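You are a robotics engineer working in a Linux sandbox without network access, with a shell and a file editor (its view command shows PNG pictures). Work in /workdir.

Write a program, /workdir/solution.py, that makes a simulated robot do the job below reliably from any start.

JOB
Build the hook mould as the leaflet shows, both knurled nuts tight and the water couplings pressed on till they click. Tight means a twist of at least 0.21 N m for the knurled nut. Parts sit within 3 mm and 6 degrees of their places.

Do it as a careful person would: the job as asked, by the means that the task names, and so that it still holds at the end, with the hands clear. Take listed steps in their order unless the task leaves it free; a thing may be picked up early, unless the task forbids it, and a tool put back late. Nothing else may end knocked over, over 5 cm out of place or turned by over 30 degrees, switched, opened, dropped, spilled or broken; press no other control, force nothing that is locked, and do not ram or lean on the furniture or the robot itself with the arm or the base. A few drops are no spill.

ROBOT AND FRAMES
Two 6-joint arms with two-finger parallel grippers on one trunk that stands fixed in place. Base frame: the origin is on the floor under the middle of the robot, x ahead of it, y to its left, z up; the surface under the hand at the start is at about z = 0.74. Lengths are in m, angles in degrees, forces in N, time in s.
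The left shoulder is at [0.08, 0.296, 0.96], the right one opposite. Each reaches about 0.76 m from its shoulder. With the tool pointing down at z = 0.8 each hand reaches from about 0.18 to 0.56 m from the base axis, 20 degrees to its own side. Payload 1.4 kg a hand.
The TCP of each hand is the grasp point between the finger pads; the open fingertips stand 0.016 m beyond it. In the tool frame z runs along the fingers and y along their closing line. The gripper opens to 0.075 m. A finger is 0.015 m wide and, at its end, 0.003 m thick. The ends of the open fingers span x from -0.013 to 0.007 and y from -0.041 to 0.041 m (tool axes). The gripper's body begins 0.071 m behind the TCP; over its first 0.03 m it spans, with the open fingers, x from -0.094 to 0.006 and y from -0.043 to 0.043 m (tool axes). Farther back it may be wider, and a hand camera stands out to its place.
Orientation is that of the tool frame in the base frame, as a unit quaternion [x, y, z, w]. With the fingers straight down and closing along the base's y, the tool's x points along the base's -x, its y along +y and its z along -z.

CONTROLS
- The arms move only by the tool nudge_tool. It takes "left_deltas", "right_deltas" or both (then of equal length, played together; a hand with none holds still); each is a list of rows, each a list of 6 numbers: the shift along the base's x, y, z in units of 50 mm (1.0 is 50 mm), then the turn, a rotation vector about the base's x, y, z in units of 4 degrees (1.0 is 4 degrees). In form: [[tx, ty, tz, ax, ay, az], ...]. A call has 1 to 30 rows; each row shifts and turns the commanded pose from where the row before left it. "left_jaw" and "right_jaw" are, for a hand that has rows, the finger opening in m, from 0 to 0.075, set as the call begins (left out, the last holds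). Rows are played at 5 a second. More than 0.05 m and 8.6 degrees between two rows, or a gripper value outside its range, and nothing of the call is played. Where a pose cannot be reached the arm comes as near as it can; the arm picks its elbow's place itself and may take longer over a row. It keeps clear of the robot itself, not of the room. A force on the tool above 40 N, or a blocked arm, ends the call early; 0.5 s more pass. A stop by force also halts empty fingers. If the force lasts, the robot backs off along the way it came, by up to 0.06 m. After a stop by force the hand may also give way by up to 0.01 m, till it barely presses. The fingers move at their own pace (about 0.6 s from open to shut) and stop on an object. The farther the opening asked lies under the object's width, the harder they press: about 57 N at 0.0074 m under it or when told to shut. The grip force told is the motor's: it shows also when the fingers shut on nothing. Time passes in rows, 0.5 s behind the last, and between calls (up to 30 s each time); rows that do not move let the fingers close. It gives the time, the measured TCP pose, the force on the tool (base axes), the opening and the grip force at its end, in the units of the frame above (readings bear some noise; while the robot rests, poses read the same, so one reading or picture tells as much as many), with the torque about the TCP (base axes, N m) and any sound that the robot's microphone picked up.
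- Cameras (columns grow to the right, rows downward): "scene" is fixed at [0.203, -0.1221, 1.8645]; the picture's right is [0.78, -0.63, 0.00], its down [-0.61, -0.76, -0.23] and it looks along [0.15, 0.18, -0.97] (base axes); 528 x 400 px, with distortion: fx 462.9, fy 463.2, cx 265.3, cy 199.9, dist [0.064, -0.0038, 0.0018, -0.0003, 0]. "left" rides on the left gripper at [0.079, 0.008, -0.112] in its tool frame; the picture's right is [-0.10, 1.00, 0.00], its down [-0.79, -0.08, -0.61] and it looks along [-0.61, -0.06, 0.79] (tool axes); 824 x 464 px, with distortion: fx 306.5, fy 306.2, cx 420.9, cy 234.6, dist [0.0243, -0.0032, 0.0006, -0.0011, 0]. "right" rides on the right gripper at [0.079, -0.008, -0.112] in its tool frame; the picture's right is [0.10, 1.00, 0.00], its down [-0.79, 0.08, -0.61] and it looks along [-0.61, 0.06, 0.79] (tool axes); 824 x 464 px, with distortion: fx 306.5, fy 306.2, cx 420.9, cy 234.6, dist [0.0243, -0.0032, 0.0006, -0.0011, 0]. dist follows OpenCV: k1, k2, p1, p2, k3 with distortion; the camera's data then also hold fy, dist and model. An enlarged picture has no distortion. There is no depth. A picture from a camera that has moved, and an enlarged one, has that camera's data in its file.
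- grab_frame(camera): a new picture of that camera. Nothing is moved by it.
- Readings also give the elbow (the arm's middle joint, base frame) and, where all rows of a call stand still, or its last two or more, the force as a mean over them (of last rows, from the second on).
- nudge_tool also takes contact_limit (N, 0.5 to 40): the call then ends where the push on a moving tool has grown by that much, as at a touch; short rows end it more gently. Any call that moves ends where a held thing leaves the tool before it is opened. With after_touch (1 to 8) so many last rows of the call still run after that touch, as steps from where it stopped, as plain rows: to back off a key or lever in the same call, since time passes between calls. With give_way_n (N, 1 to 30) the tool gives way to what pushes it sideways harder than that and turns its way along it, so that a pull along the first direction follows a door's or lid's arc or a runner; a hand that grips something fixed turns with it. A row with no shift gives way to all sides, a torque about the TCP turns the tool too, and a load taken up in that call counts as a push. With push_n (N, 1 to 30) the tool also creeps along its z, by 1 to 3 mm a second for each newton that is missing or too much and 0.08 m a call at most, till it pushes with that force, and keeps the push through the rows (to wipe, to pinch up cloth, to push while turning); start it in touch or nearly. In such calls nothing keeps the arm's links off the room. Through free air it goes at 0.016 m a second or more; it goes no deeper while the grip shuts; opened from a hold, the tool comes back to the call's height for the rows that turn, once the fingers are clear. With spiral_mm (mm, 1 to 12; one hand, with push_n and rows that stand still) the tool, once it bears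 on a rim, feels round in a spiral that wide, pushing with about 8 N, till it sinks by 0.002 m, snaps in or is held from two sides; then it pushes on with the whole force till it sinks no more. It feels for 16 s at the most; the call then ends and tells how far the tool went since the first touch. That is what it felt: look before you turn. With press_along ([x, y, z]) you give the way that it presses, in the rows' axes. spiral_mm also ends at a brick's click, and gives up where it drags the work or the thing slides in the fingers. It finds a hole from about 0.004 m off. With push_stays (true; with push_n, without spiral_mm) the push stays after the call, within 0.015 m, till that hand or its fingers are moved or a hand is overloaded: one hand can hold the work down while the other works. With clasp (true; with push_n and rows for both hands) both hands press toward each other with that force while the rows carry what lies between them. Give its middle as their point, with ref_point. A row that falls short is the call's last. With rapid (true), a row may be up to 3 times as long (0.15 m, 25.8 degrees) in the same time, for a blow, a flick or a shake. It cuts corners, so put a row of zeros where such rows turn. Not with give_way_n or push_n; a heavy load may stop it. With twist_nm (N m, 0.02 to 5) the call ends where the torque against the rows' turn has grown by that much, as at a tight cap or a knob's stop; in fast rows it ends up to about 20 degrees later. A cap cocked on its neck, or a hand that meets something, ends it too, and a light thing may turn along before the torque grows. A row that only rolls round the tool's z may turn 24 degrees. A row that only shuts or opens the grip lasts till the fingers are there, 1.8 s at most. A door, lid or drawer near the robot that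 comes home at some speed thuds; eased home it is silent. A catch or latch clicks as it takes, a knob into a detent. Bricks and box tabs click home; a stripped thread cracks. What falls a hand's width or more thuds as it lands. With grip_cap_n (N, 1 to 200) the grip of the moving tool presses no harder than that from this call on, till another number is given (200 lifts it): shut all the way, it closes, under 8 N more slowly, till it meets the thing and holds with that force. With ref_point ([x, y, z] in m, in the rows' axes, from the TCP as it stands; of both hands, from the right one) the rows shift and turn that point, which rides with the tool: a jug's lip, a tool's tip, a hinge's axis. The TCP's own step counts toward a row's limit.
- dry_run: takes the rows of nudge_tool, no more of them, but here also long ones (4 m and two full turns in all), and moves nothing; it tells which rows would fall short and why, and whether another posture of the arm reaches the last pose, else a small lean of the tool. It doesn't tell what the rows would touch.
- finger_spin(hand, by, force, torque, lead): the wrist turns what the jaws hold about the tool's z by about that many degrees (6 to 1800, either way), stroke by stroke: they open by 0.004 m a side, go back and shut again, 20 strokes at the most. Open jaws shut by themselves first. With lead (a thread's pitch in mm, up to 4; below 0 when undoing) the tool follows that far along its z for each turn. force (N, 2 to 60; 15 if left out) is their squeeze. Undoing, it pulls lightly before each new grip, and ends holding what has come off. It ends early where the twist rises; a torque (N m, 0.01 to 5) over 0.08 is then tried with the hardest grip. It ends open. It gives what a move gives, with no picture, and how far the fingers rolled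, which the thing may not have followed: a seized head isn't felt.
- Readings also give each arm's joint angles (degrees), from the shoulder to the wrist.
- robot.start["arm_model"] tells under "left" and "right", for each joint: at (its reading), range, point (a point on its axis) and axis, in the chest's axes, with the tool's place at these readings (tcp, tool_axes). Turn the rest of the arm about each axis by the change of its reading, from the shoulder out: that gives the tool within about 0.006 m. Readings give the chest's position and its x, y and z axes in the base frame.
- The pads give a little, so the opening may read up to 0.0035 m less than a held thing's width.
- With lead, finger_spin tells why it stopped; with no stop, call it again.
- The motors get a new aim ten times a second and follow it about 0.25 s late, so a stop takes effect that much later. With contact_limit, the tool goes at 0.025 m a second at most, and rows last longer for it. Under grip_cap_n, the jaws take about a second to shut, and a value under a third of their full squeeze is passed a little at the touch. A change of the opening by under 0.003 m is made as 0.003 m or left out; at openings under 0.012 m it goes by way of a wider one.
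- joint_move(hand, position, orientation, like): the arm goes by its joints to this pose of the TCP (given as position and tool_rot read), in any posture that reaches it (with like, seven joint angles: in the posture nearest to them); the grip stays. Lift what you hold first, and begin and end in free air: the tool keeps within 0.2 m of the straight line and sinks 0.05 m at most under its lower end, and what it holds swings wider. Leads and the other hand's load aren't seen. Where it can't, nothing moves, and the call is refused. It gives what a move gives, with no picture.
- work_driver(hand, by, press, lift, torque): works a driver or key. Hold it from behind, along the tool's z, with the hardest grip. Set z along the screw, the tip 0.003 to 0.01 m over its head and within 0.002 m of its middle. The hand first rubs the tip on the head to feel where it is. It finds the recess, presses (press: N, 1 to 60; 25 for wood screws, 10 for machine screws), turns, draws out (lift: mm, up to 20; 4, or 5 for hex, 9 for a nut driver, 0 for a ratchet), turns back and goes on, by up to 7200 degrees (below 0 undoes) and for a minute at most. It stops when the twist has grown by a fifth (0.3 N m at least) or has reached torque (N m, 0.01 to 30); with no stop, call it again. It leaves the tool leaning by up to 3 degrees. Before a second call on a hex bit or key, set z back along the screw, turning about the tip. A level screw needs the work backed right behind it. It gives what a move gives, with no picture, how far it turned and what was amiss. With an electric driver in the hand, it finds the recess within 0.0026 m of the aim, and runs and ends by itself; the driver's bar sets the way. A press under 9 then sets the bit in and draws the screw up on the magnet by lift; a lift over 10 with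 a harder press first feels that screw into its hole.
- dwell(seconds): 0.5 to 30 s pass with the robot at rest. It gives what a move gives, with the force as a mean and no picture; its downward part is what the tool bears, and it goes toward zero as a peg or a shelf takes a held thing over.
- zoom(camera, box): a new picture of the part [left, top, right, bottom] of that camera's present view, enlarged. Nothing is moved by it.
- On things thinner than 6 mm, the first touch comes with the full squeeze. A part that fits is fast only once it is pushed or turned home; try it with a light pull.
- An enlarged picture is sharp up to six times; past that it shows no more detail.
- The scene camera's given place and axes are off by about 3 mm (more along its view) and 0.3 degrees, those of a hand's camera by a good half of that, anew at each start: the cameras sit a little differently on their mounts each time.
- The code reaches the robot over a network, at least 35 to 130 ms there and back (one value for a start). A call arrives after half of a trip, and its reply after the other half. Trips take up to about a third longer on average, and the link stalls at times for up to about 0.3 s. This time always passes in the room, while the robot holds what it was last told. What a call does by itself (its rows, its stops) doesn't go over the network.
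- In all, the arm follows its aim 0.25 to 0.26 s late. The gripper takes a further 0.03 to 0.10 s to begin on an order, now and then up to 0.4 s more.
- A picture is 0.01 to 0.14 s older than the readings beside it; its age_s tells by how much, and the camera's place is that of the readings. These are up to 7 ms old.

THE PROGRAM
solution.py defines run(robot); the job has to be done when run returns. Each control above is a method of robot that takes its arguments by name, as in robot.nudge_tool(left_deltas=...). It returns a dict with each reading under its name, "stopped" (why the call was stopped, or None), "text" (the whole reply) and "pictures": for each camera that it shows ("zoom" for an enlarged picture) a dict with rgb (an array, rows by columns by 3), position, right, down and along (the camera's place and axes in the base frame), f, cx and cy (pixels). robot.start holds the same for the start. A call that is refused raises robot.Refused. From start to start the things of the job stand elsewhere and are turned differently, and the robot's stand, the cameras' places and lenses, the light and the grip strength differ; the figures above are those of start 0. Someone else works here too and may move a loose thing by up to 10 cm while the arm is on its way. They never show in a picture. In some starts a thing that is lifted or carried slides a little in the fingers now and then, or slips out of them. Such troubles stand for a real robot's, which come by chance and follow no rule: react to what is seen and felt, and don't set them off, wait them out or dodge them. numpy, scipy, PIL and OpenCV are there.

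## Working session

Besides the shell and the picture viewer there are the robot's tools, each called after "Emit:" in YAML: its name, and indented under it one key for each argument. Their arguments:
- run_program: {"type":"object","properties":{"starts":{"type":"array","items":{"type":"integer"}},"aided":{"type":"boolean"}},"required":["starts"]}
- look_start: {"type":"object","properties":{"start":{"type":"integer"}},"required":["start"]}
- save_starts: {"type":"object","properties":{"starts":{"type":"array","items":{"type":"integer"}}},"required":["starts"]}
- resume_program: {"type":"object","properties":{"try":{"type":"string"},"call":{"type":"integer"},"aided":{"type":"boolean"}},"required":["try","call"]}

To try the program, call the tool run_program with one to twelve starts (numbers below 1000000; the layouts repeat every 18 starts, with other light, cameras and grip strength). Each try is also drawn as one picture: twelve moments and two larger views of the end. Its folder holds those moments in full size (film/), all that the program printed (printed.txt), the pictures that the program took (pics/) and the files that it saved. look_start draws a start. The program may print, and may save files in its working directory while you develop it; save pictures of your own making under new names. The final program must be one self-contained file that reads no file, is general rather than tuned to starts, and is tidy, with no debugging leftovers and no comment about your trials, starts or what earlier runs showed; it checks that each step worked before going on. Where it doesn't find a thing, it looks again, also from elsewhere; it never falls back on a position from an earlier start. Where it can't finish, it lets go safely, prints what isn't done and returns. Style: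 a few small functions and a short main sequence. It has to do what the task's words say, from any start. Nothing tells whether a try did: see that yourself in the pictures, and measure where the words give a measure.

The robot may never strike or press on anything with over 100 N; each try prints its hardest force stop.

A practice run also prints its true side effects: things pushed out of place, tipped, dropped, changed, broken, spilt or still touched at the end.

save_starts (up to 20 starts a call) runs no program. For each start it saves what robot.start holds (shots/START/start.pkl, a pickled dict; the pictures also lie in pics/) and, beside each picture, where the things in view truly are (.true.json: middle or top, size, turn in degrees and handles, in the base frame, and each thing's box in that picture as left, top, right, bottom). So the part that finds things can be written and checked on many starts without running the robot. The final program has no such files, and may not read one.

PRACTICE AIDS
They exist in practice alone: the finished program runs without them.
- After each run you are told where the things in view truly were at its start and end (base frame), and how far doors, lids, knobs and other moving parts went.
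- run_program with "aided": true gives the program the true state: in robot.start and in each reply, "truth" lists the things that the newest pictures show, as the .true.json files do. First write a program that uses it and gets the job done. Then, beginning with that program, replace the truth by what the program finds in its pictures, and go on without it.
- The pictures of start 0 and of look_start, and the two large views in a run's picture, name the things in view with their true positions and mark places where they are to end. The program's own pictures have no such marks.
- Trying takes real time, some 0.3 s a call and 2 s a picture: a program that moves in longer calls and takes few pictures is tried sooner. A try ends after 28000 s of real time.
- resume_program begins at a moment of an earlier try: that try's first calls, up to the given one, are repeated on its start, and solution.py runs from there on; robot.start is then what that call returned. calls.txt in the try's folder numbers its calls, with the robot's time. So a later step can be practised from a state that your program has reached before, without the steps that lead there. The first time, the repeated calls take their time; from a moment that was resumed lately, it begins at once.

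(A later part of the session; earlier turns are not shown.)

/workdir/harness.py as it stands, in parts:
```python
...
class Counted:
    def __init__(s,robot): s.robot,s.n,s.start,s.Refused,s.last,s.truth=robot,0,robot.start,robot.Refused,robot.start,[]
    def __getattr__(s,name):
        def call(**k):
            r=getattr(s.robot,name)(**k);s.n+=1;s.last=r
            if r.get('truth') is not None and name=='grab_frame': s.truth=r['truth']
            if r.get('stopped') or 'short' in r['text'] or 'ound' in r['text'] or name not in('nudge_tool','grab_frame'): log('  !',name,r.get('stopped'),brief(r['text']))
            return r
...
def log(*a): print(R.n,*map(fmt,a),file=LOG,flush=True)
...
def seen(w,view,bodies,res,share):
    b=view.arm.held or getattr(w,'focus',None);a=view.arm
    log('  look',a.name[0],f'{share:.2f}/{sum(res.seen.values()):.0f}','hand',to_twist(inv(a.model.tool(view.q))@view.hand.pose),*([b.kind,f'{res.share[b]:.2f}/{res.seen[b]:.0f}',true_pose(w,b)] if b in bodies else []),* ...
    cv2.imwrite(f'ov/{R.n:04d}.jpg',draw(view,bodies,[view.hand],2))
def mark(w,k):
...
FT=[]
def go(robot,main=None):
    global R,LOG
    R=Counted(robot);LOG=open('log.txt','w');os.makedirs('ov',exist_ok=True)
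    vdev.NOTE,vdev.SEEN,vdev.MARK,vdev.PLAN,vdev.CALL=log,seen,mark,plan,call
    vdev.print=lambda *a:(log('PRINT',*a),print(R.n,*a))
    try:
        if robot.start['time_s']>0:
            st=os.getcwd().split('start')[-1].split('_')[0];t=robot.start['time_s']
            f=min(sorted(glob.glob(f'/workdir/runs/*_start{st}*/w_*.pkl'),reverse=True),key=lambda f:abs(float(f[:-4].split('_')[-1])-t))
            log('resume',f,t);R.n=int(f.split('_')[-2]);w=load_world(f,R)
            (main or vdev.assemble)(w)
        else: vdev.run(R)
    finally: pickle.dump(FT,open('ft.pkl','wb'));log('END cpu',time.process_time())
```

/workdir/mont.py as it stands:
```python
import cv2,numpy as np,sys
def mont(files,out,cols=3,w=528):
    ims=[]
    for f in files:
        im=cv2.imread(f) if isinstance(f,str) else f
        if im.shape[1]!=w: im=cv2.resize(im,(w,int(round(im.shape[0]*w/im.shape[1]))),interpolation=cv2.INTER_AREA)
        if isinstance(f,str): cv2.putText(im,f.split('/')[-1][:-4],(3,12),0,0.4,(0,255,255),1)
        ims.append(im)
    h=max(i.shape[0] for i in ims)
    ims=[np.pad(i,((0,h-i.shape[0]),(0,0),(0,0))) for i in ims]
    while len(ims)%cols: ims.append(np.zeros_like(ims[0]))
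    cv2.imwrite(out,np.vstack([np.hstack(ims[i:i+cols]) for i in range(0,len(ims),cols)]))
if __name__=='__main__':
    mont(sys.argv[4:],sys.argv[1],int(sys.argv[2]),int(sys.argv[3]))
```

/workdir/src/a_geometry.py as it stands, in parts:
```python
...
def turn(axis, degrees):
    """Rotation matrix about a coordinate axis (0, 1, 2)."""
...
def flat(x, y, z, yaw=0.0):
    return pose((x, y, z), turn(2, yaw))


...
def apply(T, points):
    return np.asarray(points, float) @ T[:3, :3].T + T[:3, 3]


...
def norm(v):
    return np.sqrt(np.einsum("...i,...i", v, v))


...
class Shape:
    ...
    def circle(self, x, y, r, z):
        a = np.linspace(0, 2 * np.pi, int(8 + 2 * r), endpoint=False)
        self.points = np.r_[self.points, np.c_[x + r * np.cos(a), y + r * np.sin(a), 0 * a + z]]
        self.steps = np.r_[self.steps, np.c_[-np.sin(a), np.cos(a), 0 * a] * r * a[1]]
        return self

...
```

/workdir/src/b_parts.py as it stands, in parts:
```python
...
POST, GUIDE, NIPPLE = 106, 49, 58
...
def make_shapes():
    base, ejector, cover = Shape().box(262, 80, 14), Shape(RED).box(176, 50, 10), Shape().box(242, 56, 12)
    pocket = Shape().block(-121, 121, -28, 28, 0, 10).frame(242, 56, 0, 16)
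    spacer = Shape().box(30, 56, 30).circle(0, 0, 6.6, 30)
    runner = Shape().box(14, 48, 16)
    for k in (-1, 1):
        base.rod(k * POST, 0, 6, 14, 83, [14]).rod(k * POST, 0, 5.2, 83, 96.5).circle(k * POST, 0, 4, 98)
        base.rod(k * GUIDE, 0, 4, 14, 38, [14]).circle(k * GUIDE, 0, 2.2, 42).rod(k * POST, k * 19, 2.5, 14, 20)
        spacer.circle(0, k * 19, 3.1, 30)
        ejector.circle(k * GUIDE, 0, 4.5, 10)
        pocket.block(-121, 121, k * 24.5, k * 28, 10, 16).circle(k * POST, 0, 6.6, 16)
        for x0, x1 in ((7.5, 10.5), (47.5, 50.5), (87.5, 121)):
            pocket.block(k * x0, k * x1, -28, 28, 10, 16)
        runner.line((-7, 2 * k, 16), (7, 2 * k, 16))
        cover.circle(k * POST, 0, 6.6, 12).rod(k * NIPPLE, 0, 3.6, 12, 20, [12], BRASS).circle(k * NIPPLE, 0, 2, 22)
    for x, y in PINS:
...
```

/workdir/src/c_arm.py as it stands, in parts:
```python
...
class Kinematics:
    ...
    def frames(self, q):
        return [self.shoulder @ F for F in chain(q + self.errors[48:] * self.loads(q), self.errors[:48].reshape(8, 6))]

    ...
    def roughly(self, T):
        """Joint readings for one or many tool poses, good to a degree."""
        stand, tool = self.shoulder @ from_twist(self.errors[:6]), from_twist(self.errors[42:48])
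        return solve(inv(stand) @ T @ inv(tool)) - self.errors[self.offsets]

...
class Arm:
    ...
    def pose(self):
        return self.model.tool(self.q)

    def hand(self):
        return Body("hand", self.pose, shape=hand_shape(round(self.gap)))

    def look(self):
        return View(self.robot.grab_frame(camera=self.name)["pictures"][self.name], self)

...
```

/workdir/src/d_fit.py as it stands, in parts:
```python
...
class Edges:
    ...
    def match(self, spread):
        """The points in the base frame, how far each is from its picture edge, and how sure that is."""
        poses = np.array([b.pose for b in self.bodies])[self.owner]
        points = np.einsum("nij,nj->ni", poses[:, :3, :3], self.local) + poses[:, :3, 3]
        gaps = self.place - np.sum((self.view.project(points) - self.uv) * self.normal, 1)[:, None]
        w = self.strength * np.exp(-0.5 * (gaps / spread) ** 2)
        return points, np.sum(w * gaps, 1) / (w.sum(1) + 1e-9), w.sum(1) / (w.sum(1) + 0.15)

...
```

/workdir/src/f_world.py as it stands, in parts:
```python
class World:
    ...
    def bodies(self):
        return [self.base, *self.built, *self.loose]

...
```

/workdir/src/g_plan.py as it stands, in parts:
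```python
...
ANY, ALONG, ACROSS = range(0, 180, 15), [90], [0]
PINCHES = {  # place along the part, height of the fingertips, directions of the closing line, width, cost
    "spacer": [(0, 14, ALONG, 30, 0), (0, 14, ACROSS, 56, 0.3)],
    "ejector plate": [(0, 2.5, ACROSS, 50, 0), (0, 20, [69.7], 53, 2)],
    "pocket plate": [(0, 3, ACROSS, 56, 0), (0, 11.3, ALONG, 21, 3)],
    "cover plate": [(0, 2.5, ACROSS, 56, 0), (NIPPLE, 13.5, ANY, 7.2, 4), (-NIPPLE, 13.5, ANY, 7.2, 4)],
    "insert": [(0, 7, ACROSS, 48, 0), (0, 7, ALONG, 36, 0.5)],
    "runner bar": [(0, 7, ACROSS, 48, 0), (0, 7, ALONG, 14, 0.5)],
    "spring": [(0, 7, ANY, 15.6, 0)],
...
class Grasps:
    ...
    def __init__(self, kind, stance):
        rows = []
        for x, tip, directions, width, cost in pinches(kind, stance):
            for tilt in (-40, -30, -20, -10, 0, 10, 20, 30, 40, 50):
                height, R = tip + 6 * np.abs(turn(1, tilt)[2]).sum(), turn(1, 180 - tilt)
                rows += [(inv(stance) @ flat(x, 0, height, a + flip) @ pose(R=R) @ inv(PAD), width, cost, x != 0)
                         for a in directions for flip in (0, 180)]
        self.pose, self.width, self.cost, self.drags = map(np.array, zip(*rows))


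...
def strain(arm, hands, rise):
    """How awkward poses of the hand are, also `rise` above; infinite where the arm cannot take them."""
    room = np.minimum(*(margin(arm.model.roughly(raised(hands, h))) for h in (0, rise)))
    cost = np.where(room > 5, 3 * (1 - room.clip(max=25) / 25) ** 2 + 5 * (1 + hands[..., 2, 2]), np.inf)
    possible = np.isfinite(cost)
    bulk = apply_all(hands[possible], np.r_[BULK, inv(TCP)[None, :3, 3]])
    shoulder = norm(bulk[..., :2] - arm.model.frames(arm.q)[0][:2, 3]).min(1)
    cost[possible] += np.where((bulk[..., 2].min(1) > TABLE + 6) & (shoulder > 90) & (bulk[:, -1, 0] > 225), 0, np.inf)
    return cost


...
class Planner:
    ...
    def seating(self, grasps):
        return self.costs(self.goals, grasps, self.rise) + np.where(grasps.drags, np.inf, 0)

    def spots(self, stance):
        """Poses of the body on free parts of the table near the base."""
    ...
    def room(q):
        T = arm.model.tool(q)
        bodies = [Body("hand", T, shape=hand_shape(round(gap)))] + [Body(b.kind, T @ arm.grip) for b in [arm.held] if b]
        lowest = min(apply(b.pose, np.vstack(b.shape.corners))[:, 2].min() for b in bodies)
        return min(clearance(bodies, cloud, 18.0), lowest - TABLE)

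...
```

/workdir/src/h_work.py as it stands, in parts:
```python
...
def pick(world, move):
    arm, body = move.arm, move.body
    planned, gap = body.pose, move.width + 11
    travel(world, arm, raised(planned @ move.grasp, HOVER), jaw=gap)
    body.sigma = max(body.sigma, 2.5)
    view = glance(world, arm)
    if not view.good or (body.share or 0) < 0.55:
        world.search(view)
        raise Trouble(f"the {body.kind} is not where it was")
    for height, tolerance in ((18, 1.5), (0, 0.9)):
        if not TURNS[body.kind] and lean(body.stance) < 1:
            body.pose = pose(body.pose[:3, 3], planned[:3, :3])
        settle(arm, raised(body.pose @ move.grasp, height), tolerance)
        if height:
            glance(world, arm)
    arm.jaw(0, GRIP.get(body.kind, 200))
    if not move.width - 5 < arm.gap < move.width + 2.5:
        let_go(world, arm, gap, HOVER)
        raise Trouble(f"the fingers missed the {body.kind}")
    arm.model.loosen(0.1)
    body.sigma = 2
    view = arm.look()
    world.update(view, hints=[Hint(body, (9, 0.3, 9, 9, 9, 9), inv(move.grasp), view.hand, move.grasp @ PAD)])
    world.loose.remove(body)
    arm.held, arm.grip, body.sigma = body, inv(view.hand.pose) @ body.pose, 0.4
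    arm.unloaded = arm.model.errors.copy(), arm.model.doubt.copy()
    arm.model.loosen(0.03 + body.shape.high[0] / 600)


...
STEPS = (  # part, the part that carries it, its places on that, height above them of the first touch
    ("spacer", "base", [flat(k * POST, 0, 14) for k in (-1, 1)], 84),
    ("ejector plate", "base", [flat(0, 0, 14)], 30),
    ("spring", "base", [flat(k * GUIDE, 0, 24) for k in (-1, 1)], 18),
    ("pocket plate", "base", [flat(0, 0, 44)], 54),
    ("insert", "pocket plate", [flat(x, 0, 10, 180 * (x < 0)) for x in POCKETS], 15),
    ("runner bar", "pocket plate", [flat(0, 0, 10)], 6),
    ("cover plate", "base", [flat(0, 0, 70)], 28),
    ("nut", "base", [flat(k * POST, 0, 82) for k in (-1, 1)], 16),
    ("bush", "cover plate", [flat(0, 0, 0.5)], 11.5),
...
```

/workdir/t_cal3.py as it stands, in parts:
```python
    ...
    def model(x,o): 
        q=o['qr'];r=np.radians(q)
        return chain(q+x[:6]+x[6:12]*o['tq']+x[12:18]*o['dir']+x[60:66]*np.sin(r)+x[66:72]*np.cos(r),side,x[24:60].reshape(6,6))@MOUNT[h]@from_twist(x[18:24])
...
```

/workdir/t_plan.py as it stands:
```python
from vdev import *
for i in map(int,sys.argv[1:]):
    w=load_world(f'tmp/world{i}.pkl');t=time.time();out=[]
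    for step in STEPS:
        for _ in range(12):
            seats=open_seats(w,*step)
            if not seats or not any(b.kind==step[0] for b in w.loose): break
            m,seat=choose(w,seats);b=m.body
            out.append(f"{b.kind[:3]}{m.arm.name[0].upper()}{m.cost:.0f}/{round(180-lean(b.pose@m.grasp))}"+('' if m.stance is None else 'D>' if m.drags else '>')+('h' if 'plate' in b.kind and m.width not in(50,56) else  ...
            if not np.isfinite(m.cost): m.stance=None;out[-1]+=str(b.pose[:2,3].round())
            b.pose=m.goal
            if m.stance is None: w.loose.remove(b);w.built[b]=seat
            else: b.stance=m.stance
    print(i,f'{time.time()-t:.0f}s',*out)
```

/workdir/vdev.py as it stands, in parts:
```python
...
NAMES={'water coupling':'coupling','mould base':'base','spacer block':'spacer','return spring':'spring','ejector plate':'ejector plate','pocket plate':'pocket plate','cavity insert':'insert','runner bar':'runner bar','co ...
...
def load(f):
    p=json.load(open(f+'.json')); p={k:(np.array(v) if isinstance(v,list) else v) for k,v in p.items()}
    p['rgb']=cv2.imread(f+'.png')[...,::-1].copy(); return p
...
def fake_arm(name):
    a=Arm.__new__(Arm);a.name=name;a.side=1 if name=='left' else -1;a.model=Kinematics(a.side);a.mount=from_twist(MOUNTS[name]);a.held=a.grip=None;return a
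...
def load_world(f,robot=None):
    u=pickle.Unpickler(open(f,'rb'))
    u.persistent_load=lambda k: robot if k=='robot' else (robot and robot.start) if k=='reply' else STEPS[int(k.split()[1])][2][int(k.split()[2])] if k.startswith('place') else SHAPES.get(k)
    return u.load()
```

View /workdir/tmp/z.png

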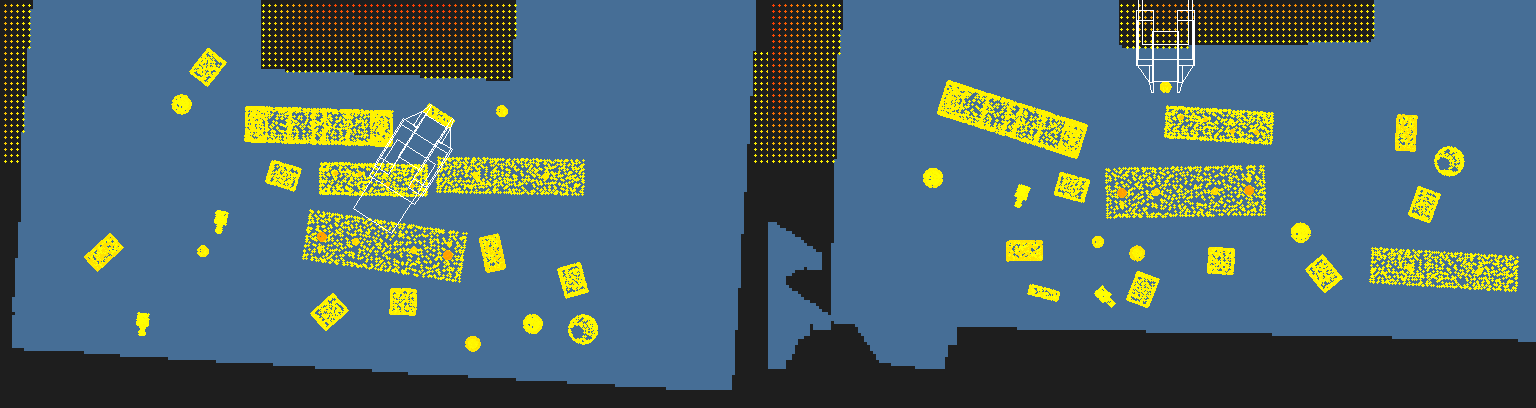

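Emit:
save_starts:
  starts: [109,127,145,163,181,118,136,154,172,190,110,128,146,122,140,158,115,133,112,130]

```text
shots/109: start.pkl, pics/000_scene.true.json, pics/000_right.true.json, pics/000_left.true.json
shots/127: start.pkl, pics/000_scene.true.json, pics/000_right.true.json, pics/000_left.true.json
shots/145: start.pkl, pics/000_scene.true.json, pics/000_right.true.json, pics/000_left.true.json
shots/163: start.pkl, pics/000_scene.true.json, pics/000_right.true.json, pics/000_left.true.json
shots/181: start.pkl, pics/000_scene.true.json, pics/000_right.true.json, pics/000_left.true.json
shots/118: start.pkl, pics/000_scene.true.json, pics/000_right.true.json, pics/000_left.true.json
shots/136: start.pkl, pics/000_scene.true.json, pics/000_right.true.json, pics/000_left.true.json
shots/154: start.pkl, pics/000_scene.true.json, pics/000_right.true.json, pics/000_left.true.json
shots/172: start.pkl, pics/000_scene.true.json, pics/000_right.true.json, pics/000_left.true.json
shots/190: start.pkl, pics/000_scene.true.json, pics/000_right.true.json, pics/000_left.true.json
shots/110: start.pkl, pics/000_scene.true.json, pics/000_right.true.json, pics/000_left.true.json
shots/128: start.pkl, pics/000_scene.true.json, pics/000_right.true.json, pics/000_left.true.json
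shots/146: start.pkl, pics/000_scene.true.json, pics/000_right.true.json, pics/000_left.true.json
shots/122: start.pkl, pics/000_scene.true.json, pics/000_right.true.json, pics/000_left.true.json
shots/140: start.pkl, pics/000_scene.true.json, pics/000_right.true.json, pics/000_left.true.json
shots/158: start.pkl, pics/000_scene.true.json, pics/000_right.true.json, pics/000_left.true.json
shots/115: start.pkl, pics/000_scene.true.json, pics/000_right.true.json, pics/000_left.true.json
shots/133: start.pkl, pics/000_scene.true.json, pics/000_right.true.json, pics/000_left.true.json
shots/112: start.pkl, pics/000_scene.true.json, pics/000_right.true.json, pics/000_left.true.json
shots/130: start.pkl, pics/000_scene.true.json, pics/000_right.true.json, pics/000_left.true.json
```

```bash
cd /workdir; python3 - <<'E'
from vdev import *
R={}
for d in sorted(map(int,os.listdir('shots'))):
    T=json.load(open(f'shots/{d}/pics/000_scene.true.json'))['things']
    far=sorted([(round(min(np.hypot(t['centre'][0]*1e3-60,t['centre'][1]*1e3-s) for s in(-300,300))),NAMES[t['name']][:6]) for t in T[1:]],reverse=True)
    R.setdefault(d%18,[]).append((d,[round(x*1e3) for x in T[0]['centre'][:2]],round(T[0]['yaw']),[f for f in far[:3] if f[0]>625]))
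for k in sorted(R): print(k,*R[k])
s=pickle.load(open('shots/0/start.pkl','rb'));print([j['range'] for j in s['arm_model']['left']['joints']] if 'joints' in s['arm_model']['left'] else s['arm_model']['left'])
a=fake_arm('left')
for tilt in (40,50,55,60):
    for x in range(680,800,2):
        T=flat(x,300,TABLE+15,0)@pose(R=turn(1,180-tilt))@inv(PAD);q=a.model.roughly(T)
        if q[2]<26: print(tilt,x-62,apply(T,BULK)[:,2].min()-TABLE);break
E
```

```text
0 (0, [410, 90], -90, []) (18, [410, 90], -90, [])
1 (1, [439, -15], -95, [(660, 'insert'), (637, 'runner'), (626, 'spring')]) (19, [439, -15], -95, [(660, 'insert'), (637, 'runner'), (626, 'spring')]) (109, [439, -15], -95, [(660, 'insert'), (637, 'runner'), (626, 'spring')]) (127, [439, -15], -95, [(660, 'insert'), (637, 'runner'), (626, 'spring')]) (145, [439, -15], -95, [(660, 'insert'), (637, 'runner'), (626, 'spring')]) (163, [439, -15], -95, [(660, 'insert'), (637, 'runner'), (626, 'spring')]) (181, [439, -15], -95, [(660, 'insert'), (637, 'runner'), (626, 'spring')])
2 (2, [494, -86], -92, []) (110, [494, -86], -92, []) (128, [494, -86], -92, []) (146, [494, -86], -92, [])
3 (3, [346, -63], -93, [])
4 (4, [504, 110], -91, [(645, 'ejecto')]) (22, [504, 110], -91, [(645, 'ejecto')]) (112, [504, 110], -91, [(645, 'ejecto')]) (130, [504, 110], -91, [(645, 'ejecto')])
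5 (5, [344, 41], -82, [])
6 (6, [475, 45], -96, [])
7 (7, [447, 8], -97, []) (115, [447, 8], -97, []) (133, [447, 7], -97, [])
8 (8, [429, 49], -93, [])
9 (9, [442, -17], 93, [])
10 (10, [513, -39], -87, [(694, 'spring')]) (28, [513, -39], -87, [(694, 'spring')]) (118, [513, -39], -87, [(694, 'spring')]) (136, [513, -39], -87, [(694, 'spring')]) (154, [513, -39], -87, [(694, 'spring')]) (172, [513, -39], -87, [(694, 'spring')]) (190, [513, -39], -87, [(694, 'spring')]) (1000, [513, -39], -87, [(694, 'spring')])
11 (11, [415, -82], -93, []) (1001, [415, -82], -93, [])
12 (12, [402, 81], -90, [])
13 (13, [459, 39], -101, [(643, 'spring')])
14 (14, [458, 20], 77, [(629, 'pocket')]) (122, [458, 20], 77, [(629, 'pocket')]) (140, [458, 20], 77, [(629, 'pocket')]) (158, [458, 20], 77, [(629, 'pocket')])
15 (15, [383, -96], -90, [])
16 (16, [460, -10], -90, [])
17 (17, [367, -79], -89, [])
{'at': [12.39, 8.27, 0.0, 92.74, 79.07, 89.87, 12.43], 'range': [[-148.0, 173.0], [-88.0, 118.0], [0.0, 0.0], [2.0, 175.0], [-88.0, 88.0], [2.0, 178.0], [-118.0, 118.0]], 'point': [[0.06, 0.3, -0.0409], [0.0795, 0.2957, 0.0], [0.0795, 0.2957, 0.0], [0.1166, 0.2875, 0.2613], [0.3627, 0.2335, 0.2734], [0.4012, 0.225, 0.1993], [0.3626, 0.2334, 0.1641]], 'axis': [[0.0, 0.0, -1.0], [0.2146, 0.9767, 0.0], [0.0, 0.0, 0.0], [0.2146, 0.9767, 0.0], [0.2146, 0.9767, 0.0], [0.9767, -0.2146, -0.0013], [0.0018, 0.0018, 1.0]], 'slides': [False, False, False, False, False, False, False], 'tcp': [0.3183, 0.2332, 0.0331], 'tool_axes': [[-1.0, -0.0007, 0.0018], [-0.0007, 1.0, -0.0018], [-0.0018, -0.0018, -1.0]]}
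40 658 51.74235213214308
50 694 24.74910561043896
55 710 11.08949086135567
60 724 -2.540362551952853
```

```bash
cd /workdir; python3 - <<'E'
p='src/g_plan.py';s=open(p).read()
s=s.replace('''    "spacer": [(0, 14, ALONG, 30, 0), (0, 14, ACROSS, 56, 0.3)],''','''    "spacer": [(0, 14, ALONG, 30, 0), (0, 14, ACROSS, 56, 0.3), (0, 14, [65, 115], 50, ASKEW)],''')
s=s.replace('''(0, 7, ALONG, 36, 0.5)],''','''(0, 7, ALONG, 36, 0.5), (0, 6, [68, 112], 55, ASKEW), (0, 6, [20, 160], 62, ASKEW)],''')
s=s.replace('''(0, 7, ALONG, 14, 0.5)],''','''(0, 7, ALONG, 14, 0.5), (0, 6, [50, 70, 110, 130], 45, ASKEW)],''')
s=s.replace('''(NIPPLE, 13.5, ANY, 7.2, 4), (-NIPPLE, 13.5, ANY, 7.2, 4)]''','''(NIPPLE, 13.5, ANY, 7.2, ASKEW), (-NIPPLE, 13.5, ANY, 7.2, ASKEW)]''')
s=s.replace('''PINCHES = {''','''ASKEW = 6  # the cost of a grasp that only serves to fetch a part nearer
PINCHES = {''')
s=s.replace("30, 40, 50):","30, 40, 50, 55):")
s=s.replace("np.where(grasps.drags, np.inf, 0)\n\n    def spots","np.where(grasps.cost < ASKEW, 0, np.inf)\n\n    def spots")
s=s.replace('''    cost = np.where(room > 5, 3 * (1 - room.clip(max=25) / 25) ** 2 + 5 * (1 + hands[..., 2, 2]), np.inf)''','''    cost = np.where(room > 0, 25 / (room.clip(0, 30) + 2.5) - 0.77 + 5 * (1 + hands[..., 2, 2]), np.inf)''')
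s=s.replace('''    shoulder = norm(bulk[..., :2] - arm.model.frames(arm.q)[0][:2, 3]).min(1)
    cost[possible] += np.where((bulk[..., 2].min(1) > TABLE + 6) & (shoulder > 90) & (bulk[:, -1, 0] > 225), 0, np.inf)''','''    away = bulk[..., :2] - arm.model.frames(arm.q)[0][:2, 3]
    free = (bulk[..., 2].min(1) > TABLE + 6) & (norm(away).min(1) > 90) & (away[:, -1, 0] > 160)
    cost[possible] += np.where(free, 0, np.inf)''')
open(p,'w').write(s)
p='src/h_work.py';s=open(p).read()
s=s.replace("if not move.width - 5 < arm.gap < move.width + 2.5:","if not 0.25 * move.width < arm.gap < move.width + 2.5:")
open(p,'w').write(s)
E
python3 t_plan.py 1 10 4 5
```

```text
1 14s spaR0/10 spaL1/20 ejeL4/30h sprL1/30 sprR3/40 pocL9/40h insR1/20 insL1/10 insL6/20> insR2/10 insL16/55> insL3/30 runR14/50> runL1/20 covR11/20D>h covR1/20 nutR0/10 nutL2/40 busR1/20 rinR1/20 couL3/50 couL6/0> couL3/30
10 10s spaL1/20 spaR1/30 ejeR5/40h sprR1/30 sprR6/55 pocL8/40h insR2/30 insR2/20 insR3/10 insL6/10> insL2/20 runL3/40 covR2/30 nutR0/10 nutL1/20 busR1/20 rinR1/20 couL3/30 couL6/10> couL3/30
4 6s spaR1/30 spaL2/30 ejeL6/50h sprL0/0 sprL1/20 pocL2/30 insL1/20 insL2/30 insL2/10 insL2/10 runL2/10 covR4/50 nutL0/10 nutR1/20 busR2/40 rinL2/40 couL4/20
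5 11s spaR0/10 spaL1/10 ejeL0/10 sprR0/0 sprL0/0 pocL0/0 insL1/10 insR1/10 insL2/10 insR6/0> insL2/10 runL1/10 covR0/10 nutL-0/0 nutR0/0 busR0/10 rinR0/10 couL6/0> couL3/50 couLinf/40[210. 195.]
```

Emit:
run_program:
  starts: [0]
  aided: true

```text
start 0: the program crashed; ended at 90 s after 68 calls; force stops 0; side effects: none; picture: runs/017_start0/film.png
truly, at the start (base frame, m): mould base middle [0.41, 0.09, 0.789], turned -90.0 degrees; spacer block middle [0.553, 0.272, 0.755], turned -82.0 degrees; return spring middle [0.323, 0.286, 0.75], turned 169.0 degrees; spacer block middle [0.257, -0.043, 0.755], turned -83.0 degrees; return spring middle [0.36, -0.1, 0.75], turned 154.0 degrees; ejector plate middle [0.536, 0.145, 0.767], turned 124.0 degrees; pocket plate middle [0.561, 0.487, 0.748], turned 45.0 degrees; cavity insert middle [0.254, 0.304, 0.748], turned 38.0 degrees; cavity insert middle [0.38, 0.305, 0.748], turned 118.0 degrees; cavity insert middle [0.423, -0.173, 0.748], turned -179.0 degrees; cavity insert middle [0.296, -0.221, 0.748], turned -155.0 degrees; runner bar middle [0.299, 0.178, 0.748], turned 143.0 degrees; cover plate middle [0.502, -0.186, 0.751], turned -91.0 degrees; sprue bush middle [0.239, 0.085, 0.755], turned 87.0 degrees; locating ring middle [0.375, -0.343, 0.745], turned -124.0 degrees; knurled nut middle [0.347, 0.475, 0.747], turned -21.0 degrees
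truly, at the end (base frame, m): mould base middle [0.41, 0.09, 0.789], turned -90.0 degrees; spacer block middle [0.553, 0.272, 0.755], turned -82.0 degrees; spacer block middle [0.41, 0.196, 0.771], turned -90.0 degrees; return spring middle [0.36, -0.1, 0.75], turned 154.0 degrees; ejector plate middle [0.536, 0.145, 0.767], turned 124.0 degrees; pocket plate middle [0.561, 0.487, 0.748], turned 45.0 degrees; cavity insert middle [0.254, 0.304, 0.748], turned 38.0 degrees; cavity insert middle [0.38, 0.305, 0.748], turned 118.0 degrees; cavity insert middle [0.423, -0.173, 0.748], turned -179.0 degrees; cavity insert middle [0.296, -0.221, 0.748], turned -155.0 degrees; runner bar middle [0.299, 0.178, 0.748], turned 143.0 degrees; cover plate middle [0.502, -0.186, 0.751], turned -91.0 degrees; sprue bush middle [0.239, 0.085, 0.755], turned 87.0 degrees; locating ring middle [0.375, -0.343, 0.745], turned -124.0 degrees; water coupling middle [0.47, 0.259, 0.749], turned 169.0 degrees; knurled nut middle [0.58, -0.123, 0.747], turned -83.0 degrees
Traceback (most recent call last):
  File "solution.py", line 4, in run
    def run(robot): harness.go(robot)
                    ~~~~~~~~~~^^^^^^^
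  File "/workdir/harness.py", line 49, in go
    else: vdev.run(R)
          ~~~~~~~~^^^
  File "/workdir/src/h_work.py", line 237, in run
    assemble(world)
    ~~~~~~~~^^^^^^^
  File "/workdir/src/h_work.py", line 228, in assemble
    if not build(world, step):
           ~~~~~^^^^^^^^^^^^^
  File "/workdir/src/h_work.py", line 214, in build
    MARK(world, step[0])  #D
    ~~~~^^^^^^^^^^^^^^^^
  File "/workdir/harness.py", line 30, in mark
    save_world(w,f'w_{R.n}_{R.last["time_s"]:.1f}.pkl');log('MARK',k,f't={R.last["time_s"]:.0f} cpu={time.process_time():.0f}')
                            ~~~~~~^^^^^^^^^^
KeyError: 'time_s'
```

```bash
cd /workdir; cat runs/017_start0/log.txt | cut -c1-200; tail -5 runs/017_start0/calls.txt
```

```text
14   look l 0.74/236 hand (-1.7 5.2 0.1 1.2 0.4 -0.0)
14   look l 0.76/1179 hand (1.1 -6.1 -0.1 0.2 -0.1 0.1)
14   look l 0.76/1258 hand (3.2 -3.1 -1.9 1.3 -0.8 0.0)
14   look l 0.76/1270 hand (0.8 -0.6 -0.2 -0.0 0.0 0.1)
14   look l 0.76/683 hand (0.2 0.3 -1.7 -0.3 0.5 -0.1)
14   look l 0.71/663 hand (0.1 -0.1 0.3 -0.2 -0.2 -0.1)
27   look r 0.74/1145 hand (-13.7 6.5 -0.0 1.3 -2.6 -1.2)
27   look r 0.72/1350 hand (2.3 -5.8 -0.1 0.2 -0.0 -0.1) coupling:0.44
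27   look r 0.77/607 hand (-1.7 -0.6 -0.2 0.3 0.0 0.1)
27   look r 0.74/830 hand (0.5 -0.6 -0.7 -0.1 0.1 -0.0) spacer:0.37
27   look r 0.76/528 hand (0.6 -1.0 -2.7 0.3 0.7 -0.2)
27   look r 0.70/203 hand (0.1 -0.1 -0.3 0.1 -0.0 0.0)
27 MARK spacer t=45 cpu=10
27 PLAN left spacer (265.1 -44.1) cost 0.15 w 30 tilt 10 to (406.1 204.2)  tilt 10
29   look l 0.73/1343 hand (1.4 2.5 2.4 -0.4 0.1 0.3) spacer 0.83/107 true(1.2 0.4 0.0 0.4 0.0)
31   look l 0.70/1166 hand (-0.8 -0.0 -0.2 -0.0 -0.0 0.1) spacer 0.79/118 true(1.2 0.1 0.0 0.5 0.0)
32   ! nudge_tool None left hand out of reach, approached as far as the arm can: row 2 (row 2: the arm would meet the robot's body; short by 0.005 m and 0.0 degrees) | left joints allow a turn about t
38   lag (-0.6 2.2 1.9 -5.5 -0.2 0.1) (-58.8 39.9 98.0 38.0 -10.4 -68.8)
39   lag (-0.5 2.3 1.7 -5.3 0.1 0.1) (-58.9 39.8 98.1 37.8 -10.7 -68.9)
40   look l 0.70/1154 hand (-0.5 0.1 0.3 0.0 0.1 -0.0) spacer 0.77/106 true(0.7 0.4 0.0 0.3 0.0)
42   lag (-0.4 0.8 2.1 -5.4 0.1 0.3) (-58.9 37.5 95.8 42.8 -10.7 -68.9)
44   look l 0.78/1319 hand (1.4 -2.3 0.1 -0.0 -0.0 0.0) spacer 0.82/107 true(-0.3 -0.5 0.9 -0.4 0.5)
47   look l 0.77/1312 hand (0.3 -0.8 -0.3 0.0 -0.0 -0.0) spacer 0.82/107 true(0.5 -0.2 0.9 0.1 0.7)
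47    lined 94.50 (1.0 96.1)
49   look l 0.77/1304 hand (0.1 0.8 0.4 0.1 0.0 -0.2) spacer 0.82/107 true(0.6 -0.1 0.7 0.1 -0.3)
49    lined 86.50 (0.5 87.3)
50    lower 83.50 (1.7 82.1)
51    lower 80.50 (1.0 80.9)
52    lower 77.50 (1.1 77.0)
53    lower 69.50 (0.9 70.2)
54    lower 61.50 (0.5 61.5)
55    lower 53.50 (1.1 53.5)
56    lower 45.50 (0.8 45.0)
57    lower 37.50 (1.2 37.4)
58    lower 29.50 (1.3 29.4)
59    lower 21.50 (1.2 19.8)
60    lower 13.50 (1.3 15.7)
61    lower 5.50 (1.1 4.5)
62    lower -2.50 (0.8 0.8)
63    lower -5 (1.1 0.3)
64   look l 0.73/1157 hand (-0.8 0.2 -1.1 -0.2 -0.1 -0.1) spacer 0.81/89 true(0.6 0.1 0.3 -0.1 -0.3)
64    ended 0.35 (0.0 0.5 1.7 -0.1 -0.3 0.1)
68   look l 0.76/1353 hand (0.6 -1.9 -0.3 -0.1 -0.1 -0.2) spacer 0.86/92 true(0.2 -0.3 1.9 0.2 -0.3)
68    seated 0.86 (0.3 0.1 0.1 -0.2 0.1 -0.2)
68 END cpu 12.41
64 85.8 s grab_frame
65 87.0 s nudge_tool
66 88.7 s nudge_tool
67 90.1 s nudge_tool
68 90.3 s grab_frame
```

```bash
cd /workdir; ls runs/017_start0/film; python3 - <<'E'
import cv2,glob
from mont import mont
a=cv2.imread('runs/017_start0/ov/0068.jpg');p=sorted(glob.glob('runs/017_start0/pics/*left.png'))[-1];print(p)
b=cv2.resize(cv2.imread(p),None,fx=2,fy=2,interpolation=cv2.INTER_CUBIC)
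mont([a[100:700,400:1300],b[100:700,400:1300]],'tmp/z.png',2,900)
E
```

```text
00_0s.png
01_7s.png
02_18s.png
03_29s.png
04_37s.png
05_42s.png
06_59s.png
07_64s.png
08_70s.png
09_75s.png
10_86s.png
11_90s.png
runs/017_start0/pics/081_left.png
```

View /workdir/tmp/z.png

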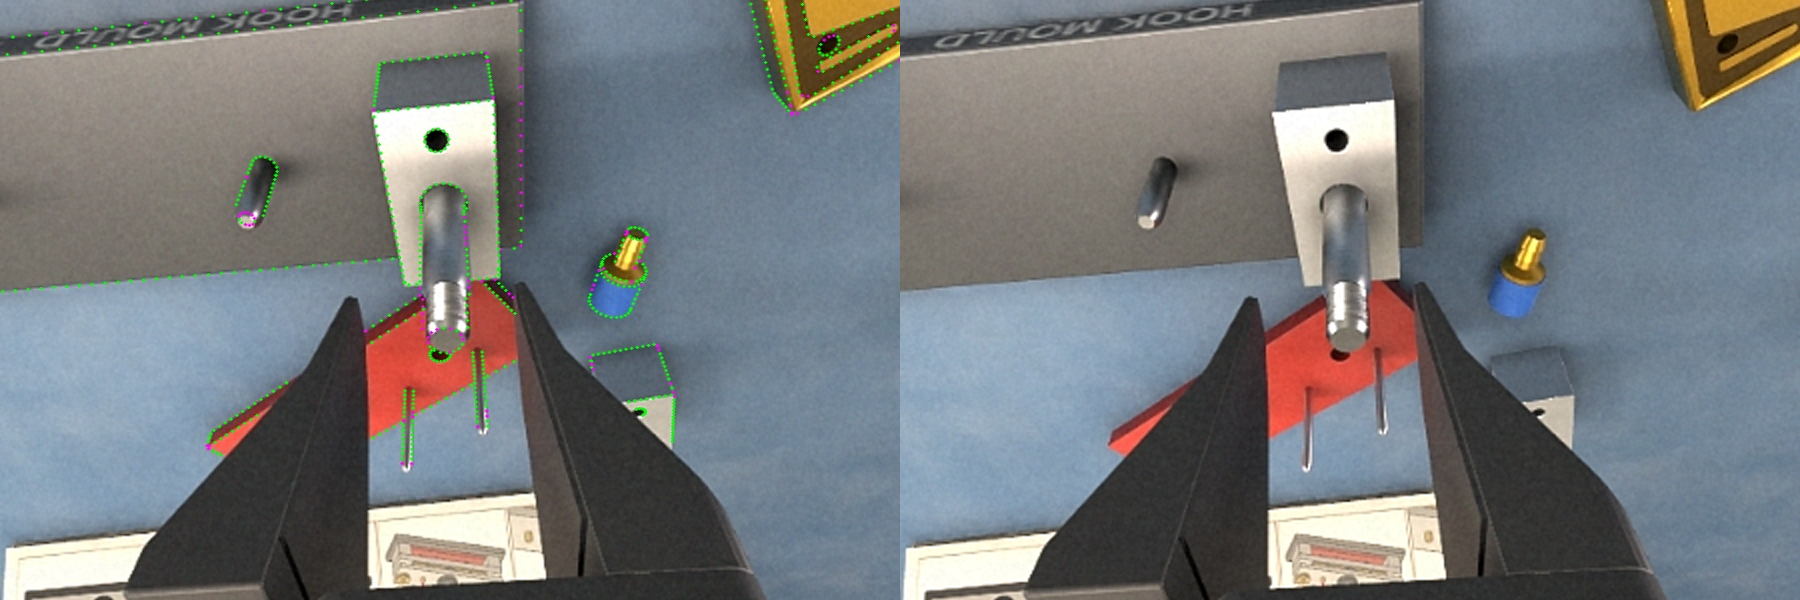

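```bash
cd /workdir; python3 - <<'E'
p='harness.py';s=open(p).read()
s=s.replace("s.n+=1;s.last=r","s.n+=1")
s=s.replace("            if r.get('truth')","            s.time=r.get('time_s',s.time)\n            if r.get('truth')")
s=s.replace("s.last,s.truth=robot,0,robot.start,robot.Refused,robot.start,[]","s.time,s.truth=robot,0,robot.start,robot.Refused,0,[]")
s=s.replace('''f'w_{R.n}_{R.last["time_s"]:.1f}.pkl');log('MARK',k,f't={R.last["time_s"]:.0f} cpu''','''f'w_{R.n}.pkl');log('MARK',k,f't={R.time:.0f} cpu''')
a=s.index("        if robot.start['time_s']>0:");b=s.index("            (main or")
s=s[:a]+'''        if robot.start.get('time_s',1)>0:
            f=open('/workdir/tmp/resume.txt').read().strip()
            R.n=int(f[:-4].split('_')[-1]);log('resume',f);w=load_world('/workdir/'+f,R)
'''+s[b:]
s=s.replace("    cv2.imwrite(f'ov/","    VIEWS.append(dict(n=R.n,arm=a.name,q=view.q,gap=a.gap,mount=a.mount,hand=view.hand.pose,held=a.held and bodies.index(a.held),bodies=[(x.kind,x.pose,x.stance) for x in bodies],file=getattr(view,'file',None)))\n    cv2.imwrite(f'ov/")
s=s.replace("FT=[]\n","FT=[];VIEWS=[]\n_look=Arm.look\ndef look(a,*k):\n    v=_look(a,*k);v.file=max(glob.glob('pics/*.png'),key=lambda f:int(os.path.basename(f).split('_')[0]));return v\nArm.look=look\n")
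s=s.replace("pickle.dump(FT,open('ft.pkl','wb'));","pickle.dump(FT,open('ft.pkl','wb'));pickle.dump(VIEWS,open('views.pkl','wb'));")
open(p,'w').write(s)
p='src/b_parts.py';s=open(p).read()
s=s.replace("box(262, 80, 14)","box(262, 80, 16)")
s=s.replace("base.rod(k * POST, 0, 6, 14, 83, [14])","base.rod(k * POST, 0, 6, 16, 83, [16])")
s=s.replace("base.rod(k * GUIDE, 0, 4, 14, 38, [14]).circle(k * GUIDE, 0, 2.2, 42).rod(k * POST, k * 19, 2.5, 14, 20)","base.rod(k * GUIDE, 0, 4, 16, 40, [16]).circle(k * GUIDE, 0, 2.2, 44).rod(k * POST, k * 19, 2.5, 16, 22)")
open(p,'w').write(s)
p='src/h_work.py';s=open(p).read()
s=s.replace("flat(k * POST, 0, 14) for k in (-1, 1)], 84","flat(k * POST, 0, 16) for k in (-1, 1)], 82").replace("[flat(0, 0, 14)], 30","[flat(0, 0, 16)], 30").replace("GUIDE, 0, 24)","GUIDE, 0, 26)").replace("[flat(0, 0, 44)], 54","[flat(0, 0, 46)], 52").replace("[flat(0, 0, 70)], 28","[flat(0, 0, 72)], 26").replace("POST, 0, 82) for k in (-1, 1)], 16","POST, 0, 84) for k in (-1, 1)], 14")
open(p,'w').write(s)
E
cat > lg.py <<'E'
import sys,glob,re
# lg.py run [from [to]] [-v]: condensed log
a=[x for x in sys.argv[1:] if x[0]!='-'];d=sorted(glob.glob(f'runs/*{a[0]}'))[-1];lo,hi=(list(map(int,a[1:]))+[0,99999][len(a)-1:])
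prev=None
for l in open(d+'/log.txt'):
    n=int(l.split()[0]) if l.split()[0].isdigit() else lo
    if not lo<=n<=hi: continue
    if '-v' not in sys.argv:
        if re.match(r'\d+ +(lower|lined|lag)',l): continue
        m=re.match(r'\d+ +look . ([\d.]+)/\d+ hand \([^)]*\)(?: [a-z ]+ ([\d.]+)/)?',l)
        if m and float(m[1])>0.55 and float(m[2] or 1)>0.55 and '-l' not in sys.argv: continue
    print(re.sub(' +',' ',l.rstrip())[:230])
E
```

```text
(no output)
```

Emit:
run_program:
  starts: [0]
  aided: true

```text
start 0: the program ran to its end; ended at 562 s after 481 calls; force stops 0; side effects: none; picture: runs/018_start0/film.png
truly, at the start (base frame, m): mould base middle [0.41, 0.09, 0.789], turned -90.0 degrees; spacer block middle [0.553, 0.272, 0.755], turned -82.0 degrees; return spring middle [0.323, 0.286, 0.75], turned 169.0 degrees; spacer block middle [0.257, -0.043, 0.755], turned -83.0 degrees; return spring middle [0.36, -0.1, 0.75], turned 154.0 degrees; ejector plate middle [0.536, 0.145, 0.767], turned 124.0 degrees; pocket plate middle [0.561, 0.487, 0.748], turned 45.0 degrees; cavity insert middle [0.254, 0.304, 0.748], turned 38.0 degrees; cavity insert middle [0.38, 0.305, 0.748], turned 118.0 degrees; cavity insert middle [0.423, -0.173, 0.748], turned -179.0 degrees; cavity insert middle [0.296, -0.221, 0.748], turned -155.0 degrees; runner bar middle [0.299, 0.178, 0.748], turned 143.0 degrees; cover plate middle [0.502, -0.186, 0.751], turned -91.0 degrees; sprue bush middle [0.239, 0.085, 0.755], turned 87.0 degrees; locating ring middle [0.375, -0.343, 0.745], turned -124.0 degrees; knurled nut middle [0.347, 0.475, 0.747], turned -21.0 degrees
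truly, at the end (base frame, m): mould base middle [0.41, 0.09, 0.789], turned -90.0 degrees; spacer block middle [0.41, -0.016, 0.771], turned -90.0 degrees; spacer block middle [0.409, 0.196, 0.771], turned -90.0 degrees; ejector plate middle [0.41, 0.09, 0.783], turned 90.0 degrees; pocket plate middle [0.41, 0.09, 0.794], turned -90.0 degrees; cavity insert middle [0.41, 0.061, 0.808], turned -89.0 degrees; cavity insert middle [0.41, 0.159, 0.806], turned 89.0 degrees; cavity insert middle [0.41, 0.119, 0.805], turned 90.0 degrees; cavity insert middle [0.41, 0.021, 0.807], turned -90.0 degrees; runner bar middle [0.408, 0.09, 0.807], turned 90.0 degrees; cover plate middle [0.511, -0.187, 0.751], turned -90.0 degrees; sprue bush middle [0.239, 0.085, 0.755], turned 87.0 degrees; locating ring middle [0.375, -0.343, 0.745], turned -124.0 degrees; knurled nut middle [0.347, 0.475, 0.747], turned -21.0 degrees; water coupling middle [0.47, 0.259, 0.749], turned 169.0 degrees; knurled nut middle [0.58, -0.123, 0.747], turned -83.0 degrees
481 stopped in row 5 (right hand): the held thing left the tool; the commanded pose is now the measured one
```

```bash
cd /workdir; python3 lg.py 018_start0 27
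```

```text
27 MARK spacer t=46 cpu=11
27 PLAN left spacer (267.9 -42.7) cost 0.15 w 30 tilt 10 to (407.2 205.5) tilt 10
32 ! nudge_tool None left hand out of reach, approached as far as the arm can: row 2 (row 2: the arm would meet the robot's body; short by 0.005 m and 0.0 degrees) | left joints allow a turn about the tool's z of: [120.0, -40.0]
34 ! nudge_tool None left hand out of reach, approached as far as the arm can: row 1 (row 1: the arm would meet the robot's body; short by 0.003 m and 0.0 degrees) | left joints allow a turn about the tool's z of: [120.0, -40.0]
36 ! nudge_tool None left hand out of reach, approached as far as the arm can: row 1 (row 1: the arm would meet the robot's body; short by 0.003 m and 0.0 degrees) | left joints allow a turn about the tool's z of: [120.0, -40.0]
38 ! nudge_tool None left hand out of reach, approached as far as the arm can: row 1 (row 1: the arm would meet the robot's body; short by 0.003 m and 0.0 degrees) | left joints allow a turn about the tool's z of: [120.0, -40.0]
64 ended -0.15 (-0.2 0.2 0.8 -0.1 0.1 0.2)
68 seated 0.85 (0.0 0.5 0.0 -0.4 -0.1 0.2)
68 MARK spacer t=91 cpu=13
68 PLAN left spacer (544.3 291.5) cost 0.60 w 30 tilt 20 to (420.6 -6.0) tilt 20
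110 ended 0.09 (-0.2 -0.4 0.5 -0.4 -0.1 -0.4)
114 seated 0.76 (-0.2 0.1 0.1 -0.1 -0.2 -0.3)
114 MARK ejector plate t=133 cpu=15
114 PLAN left ejector plate (536.1 161.8) cost 0.59 w 50 tilt 10 to (413.9 99.8) tilt 10
143 ended 1.42 (1.0 0.3 0.7 0.1 0.0 -0.0)
147 seated 0.78 (0.4 0.5 0.1 0.1 0.0 -0.3)
147 MARK spring t=165 cpu=16
147 PLAN left spring (314.9 290.7) cost -0.00 w 15.60 tilt 0 to (410.8 148.7) tilt 0
171 ended -1.33 (0.6 0.4 -0.6 -0.1 0.1 -0.2)
175 seated 0.79 (0.2 -0.4 0.0 -1.1 0.3 -0.2)
175 MARK spring t=201 cpu=20
175 PLAN left spring (374.5 -94.4) cost 0.60 w 15.60 tilt 20 to (417.0 50.9) tilt 20
183 look l 0.71/785 hand (0.3 -0.8 -0.3 0.1 -0.1 0.1) spring 0.55/32 true(-1.5 0.5 0.5 0.0 0.0)
187 look l 0.73/738 hand (-1.4 0.4 0.1 -0.2 0.1 0.3) spring 0.52/32 true(0.1 2.7 0.2 0.0 0.9)
189 look l 0.72/724 hand (0.2 -0.4 0.4 0.0 0.1 0.0) spring 0.49/33 true(0.4 2.8 -0.0 0.0 0.9)
191 look l 0.72/727 hand (-0.1 0.3 -0.9 -0.1 0.1 0.1) spring 0.50/32 true(-0.2 2.5 -0.5 0.0 -0.3)
194 wiggle 2.50 (1.0 19.7)
195 wiggle 4 (2.9 13.9)
201 look l 0.72/731 hand (-0.8 0.5 -0.7 -0.1 -0.1 0.0) spring 0.44/33 true(-0.3 1.7 0.3 0.0 0.7) spring:0.44
201 ended 0.15 (0.7 0.4 0.2 0.3 -0.1 0.1)
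205 seated 0.78 (-0.4 -0.6 -0.0 0.6 0.6 0.1)
205 MARK pocket plate t=240 cpu=22
205 PLAN left pocket plate (539.9 507.1) cost 0.73 w 56 tilt 20 to (413.9 99.8) tilt 20
234 ended 1.18 (-1.0 0.6 2.3 0.2 0.2 -0.0)
238 seated 0.74 (-0.2 -0.2 0.2 -0.0 -0.1 -0.1)
238 MARK insert t=277 cpu=23
238 PLAN left insert (243.9 304.1) cost 0.85 w 48 tilt 0 to (415.5 71.0) tilt 0
267 ended 2.00 (1.2 -0.1 2.5 0.1 -0.0 -0.3)
271 seated 0.65 (1.5 -0.0 0.5 -0.2 0.9 -0.4)
271 MARK insert t=314 cpu=27
271 PLAN right insert (317.9 -219.2) cost 1.22 w 48 tilt 10 to (417.3 31.2) tilt 10
318 ended 0.46 (-1.4 0.1 1.4 0.4 0.6 -0.1)
322 seated 0.74 (-0.9 0.2 0.4 -0.0 0.1 0.0)
322 MARK insert t=370 cpu=31
322 PLAN left insert (370.4 314.8) cost 1.84 w 48 tilt 30 to (409.2 168.1) tilt 30
365 wiggle 2.50 (1.1 5.6)
368 wiggle 2.50 (2.8 1.9)
369 wiggle 4 (3.0 0.9)
372 ended 0.43 (-2.6 0.1 0.9 -0.1 0.9 0.3)
376 seated 0.72 (-0.3 -0.2 0.4 -0.0 -0.2 -1.0)
376 MARK insert t=436 cpu=35
376 PLAN left insert (443.7 -163.5) cost 5.32 w 48 tilt 50 to (412.1 128.8) tilt 50
399 look l 0.64/652 hand (0.3 -1.2 0.8 0.2 -0.0 -0.2) insert 0.52/124 true(-0.4 0.3 0.9 -0.7 -0.6)
407 look l 0.62/639 hand (0.1 0.1 -0.2 -0.1 0.0 -0.1) insert 0.51/124 true(-0.1 0.5 0.6 -0.2 -0.2)
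421 wiggle 2.50 (1.5 2.2)
422 wiggle 4 (1.7 1.3)
425 ended 0.30 (-1.5 0.2 1.0 0.0 0.5 -0.1)
429 seated 0.80 (0.1 -0.3 0.0 0.7 0.5 0.4)
429 MARK runner bar t=502 cpu=38
429 PLAN left runner bar (297.1 180.6) cost 2.09 w 48 tilt 10 to (413.8 99.8) tilt 10
462 ended 1.55 (0.5 -0.5 2.4 -0.3 0.2 0.2)
466 seated 0.75 (-0.5 0.4 0.1 0.4 -2.5 4.5)
466 MARK cover plate t=539 cpu=41
466 PLAN right cover plate (522.2 -169.1) cost 1.34 w 56.00 tilt 30 to (413.9 99.8) tilt 30
481 ! nudge_tool stopped in row 5 (right hand): the held thing left the tool; the commanded pose is now the measured one right joints allow a turn about the tool's z of: [200.0, -30.0] | stopped in row 5 (right hand): the held thi
481 PRINT stopped in row 5 (right hand): the held thing left the tool; the commanded pose is now the measured one
481 END cpu 43.49
```

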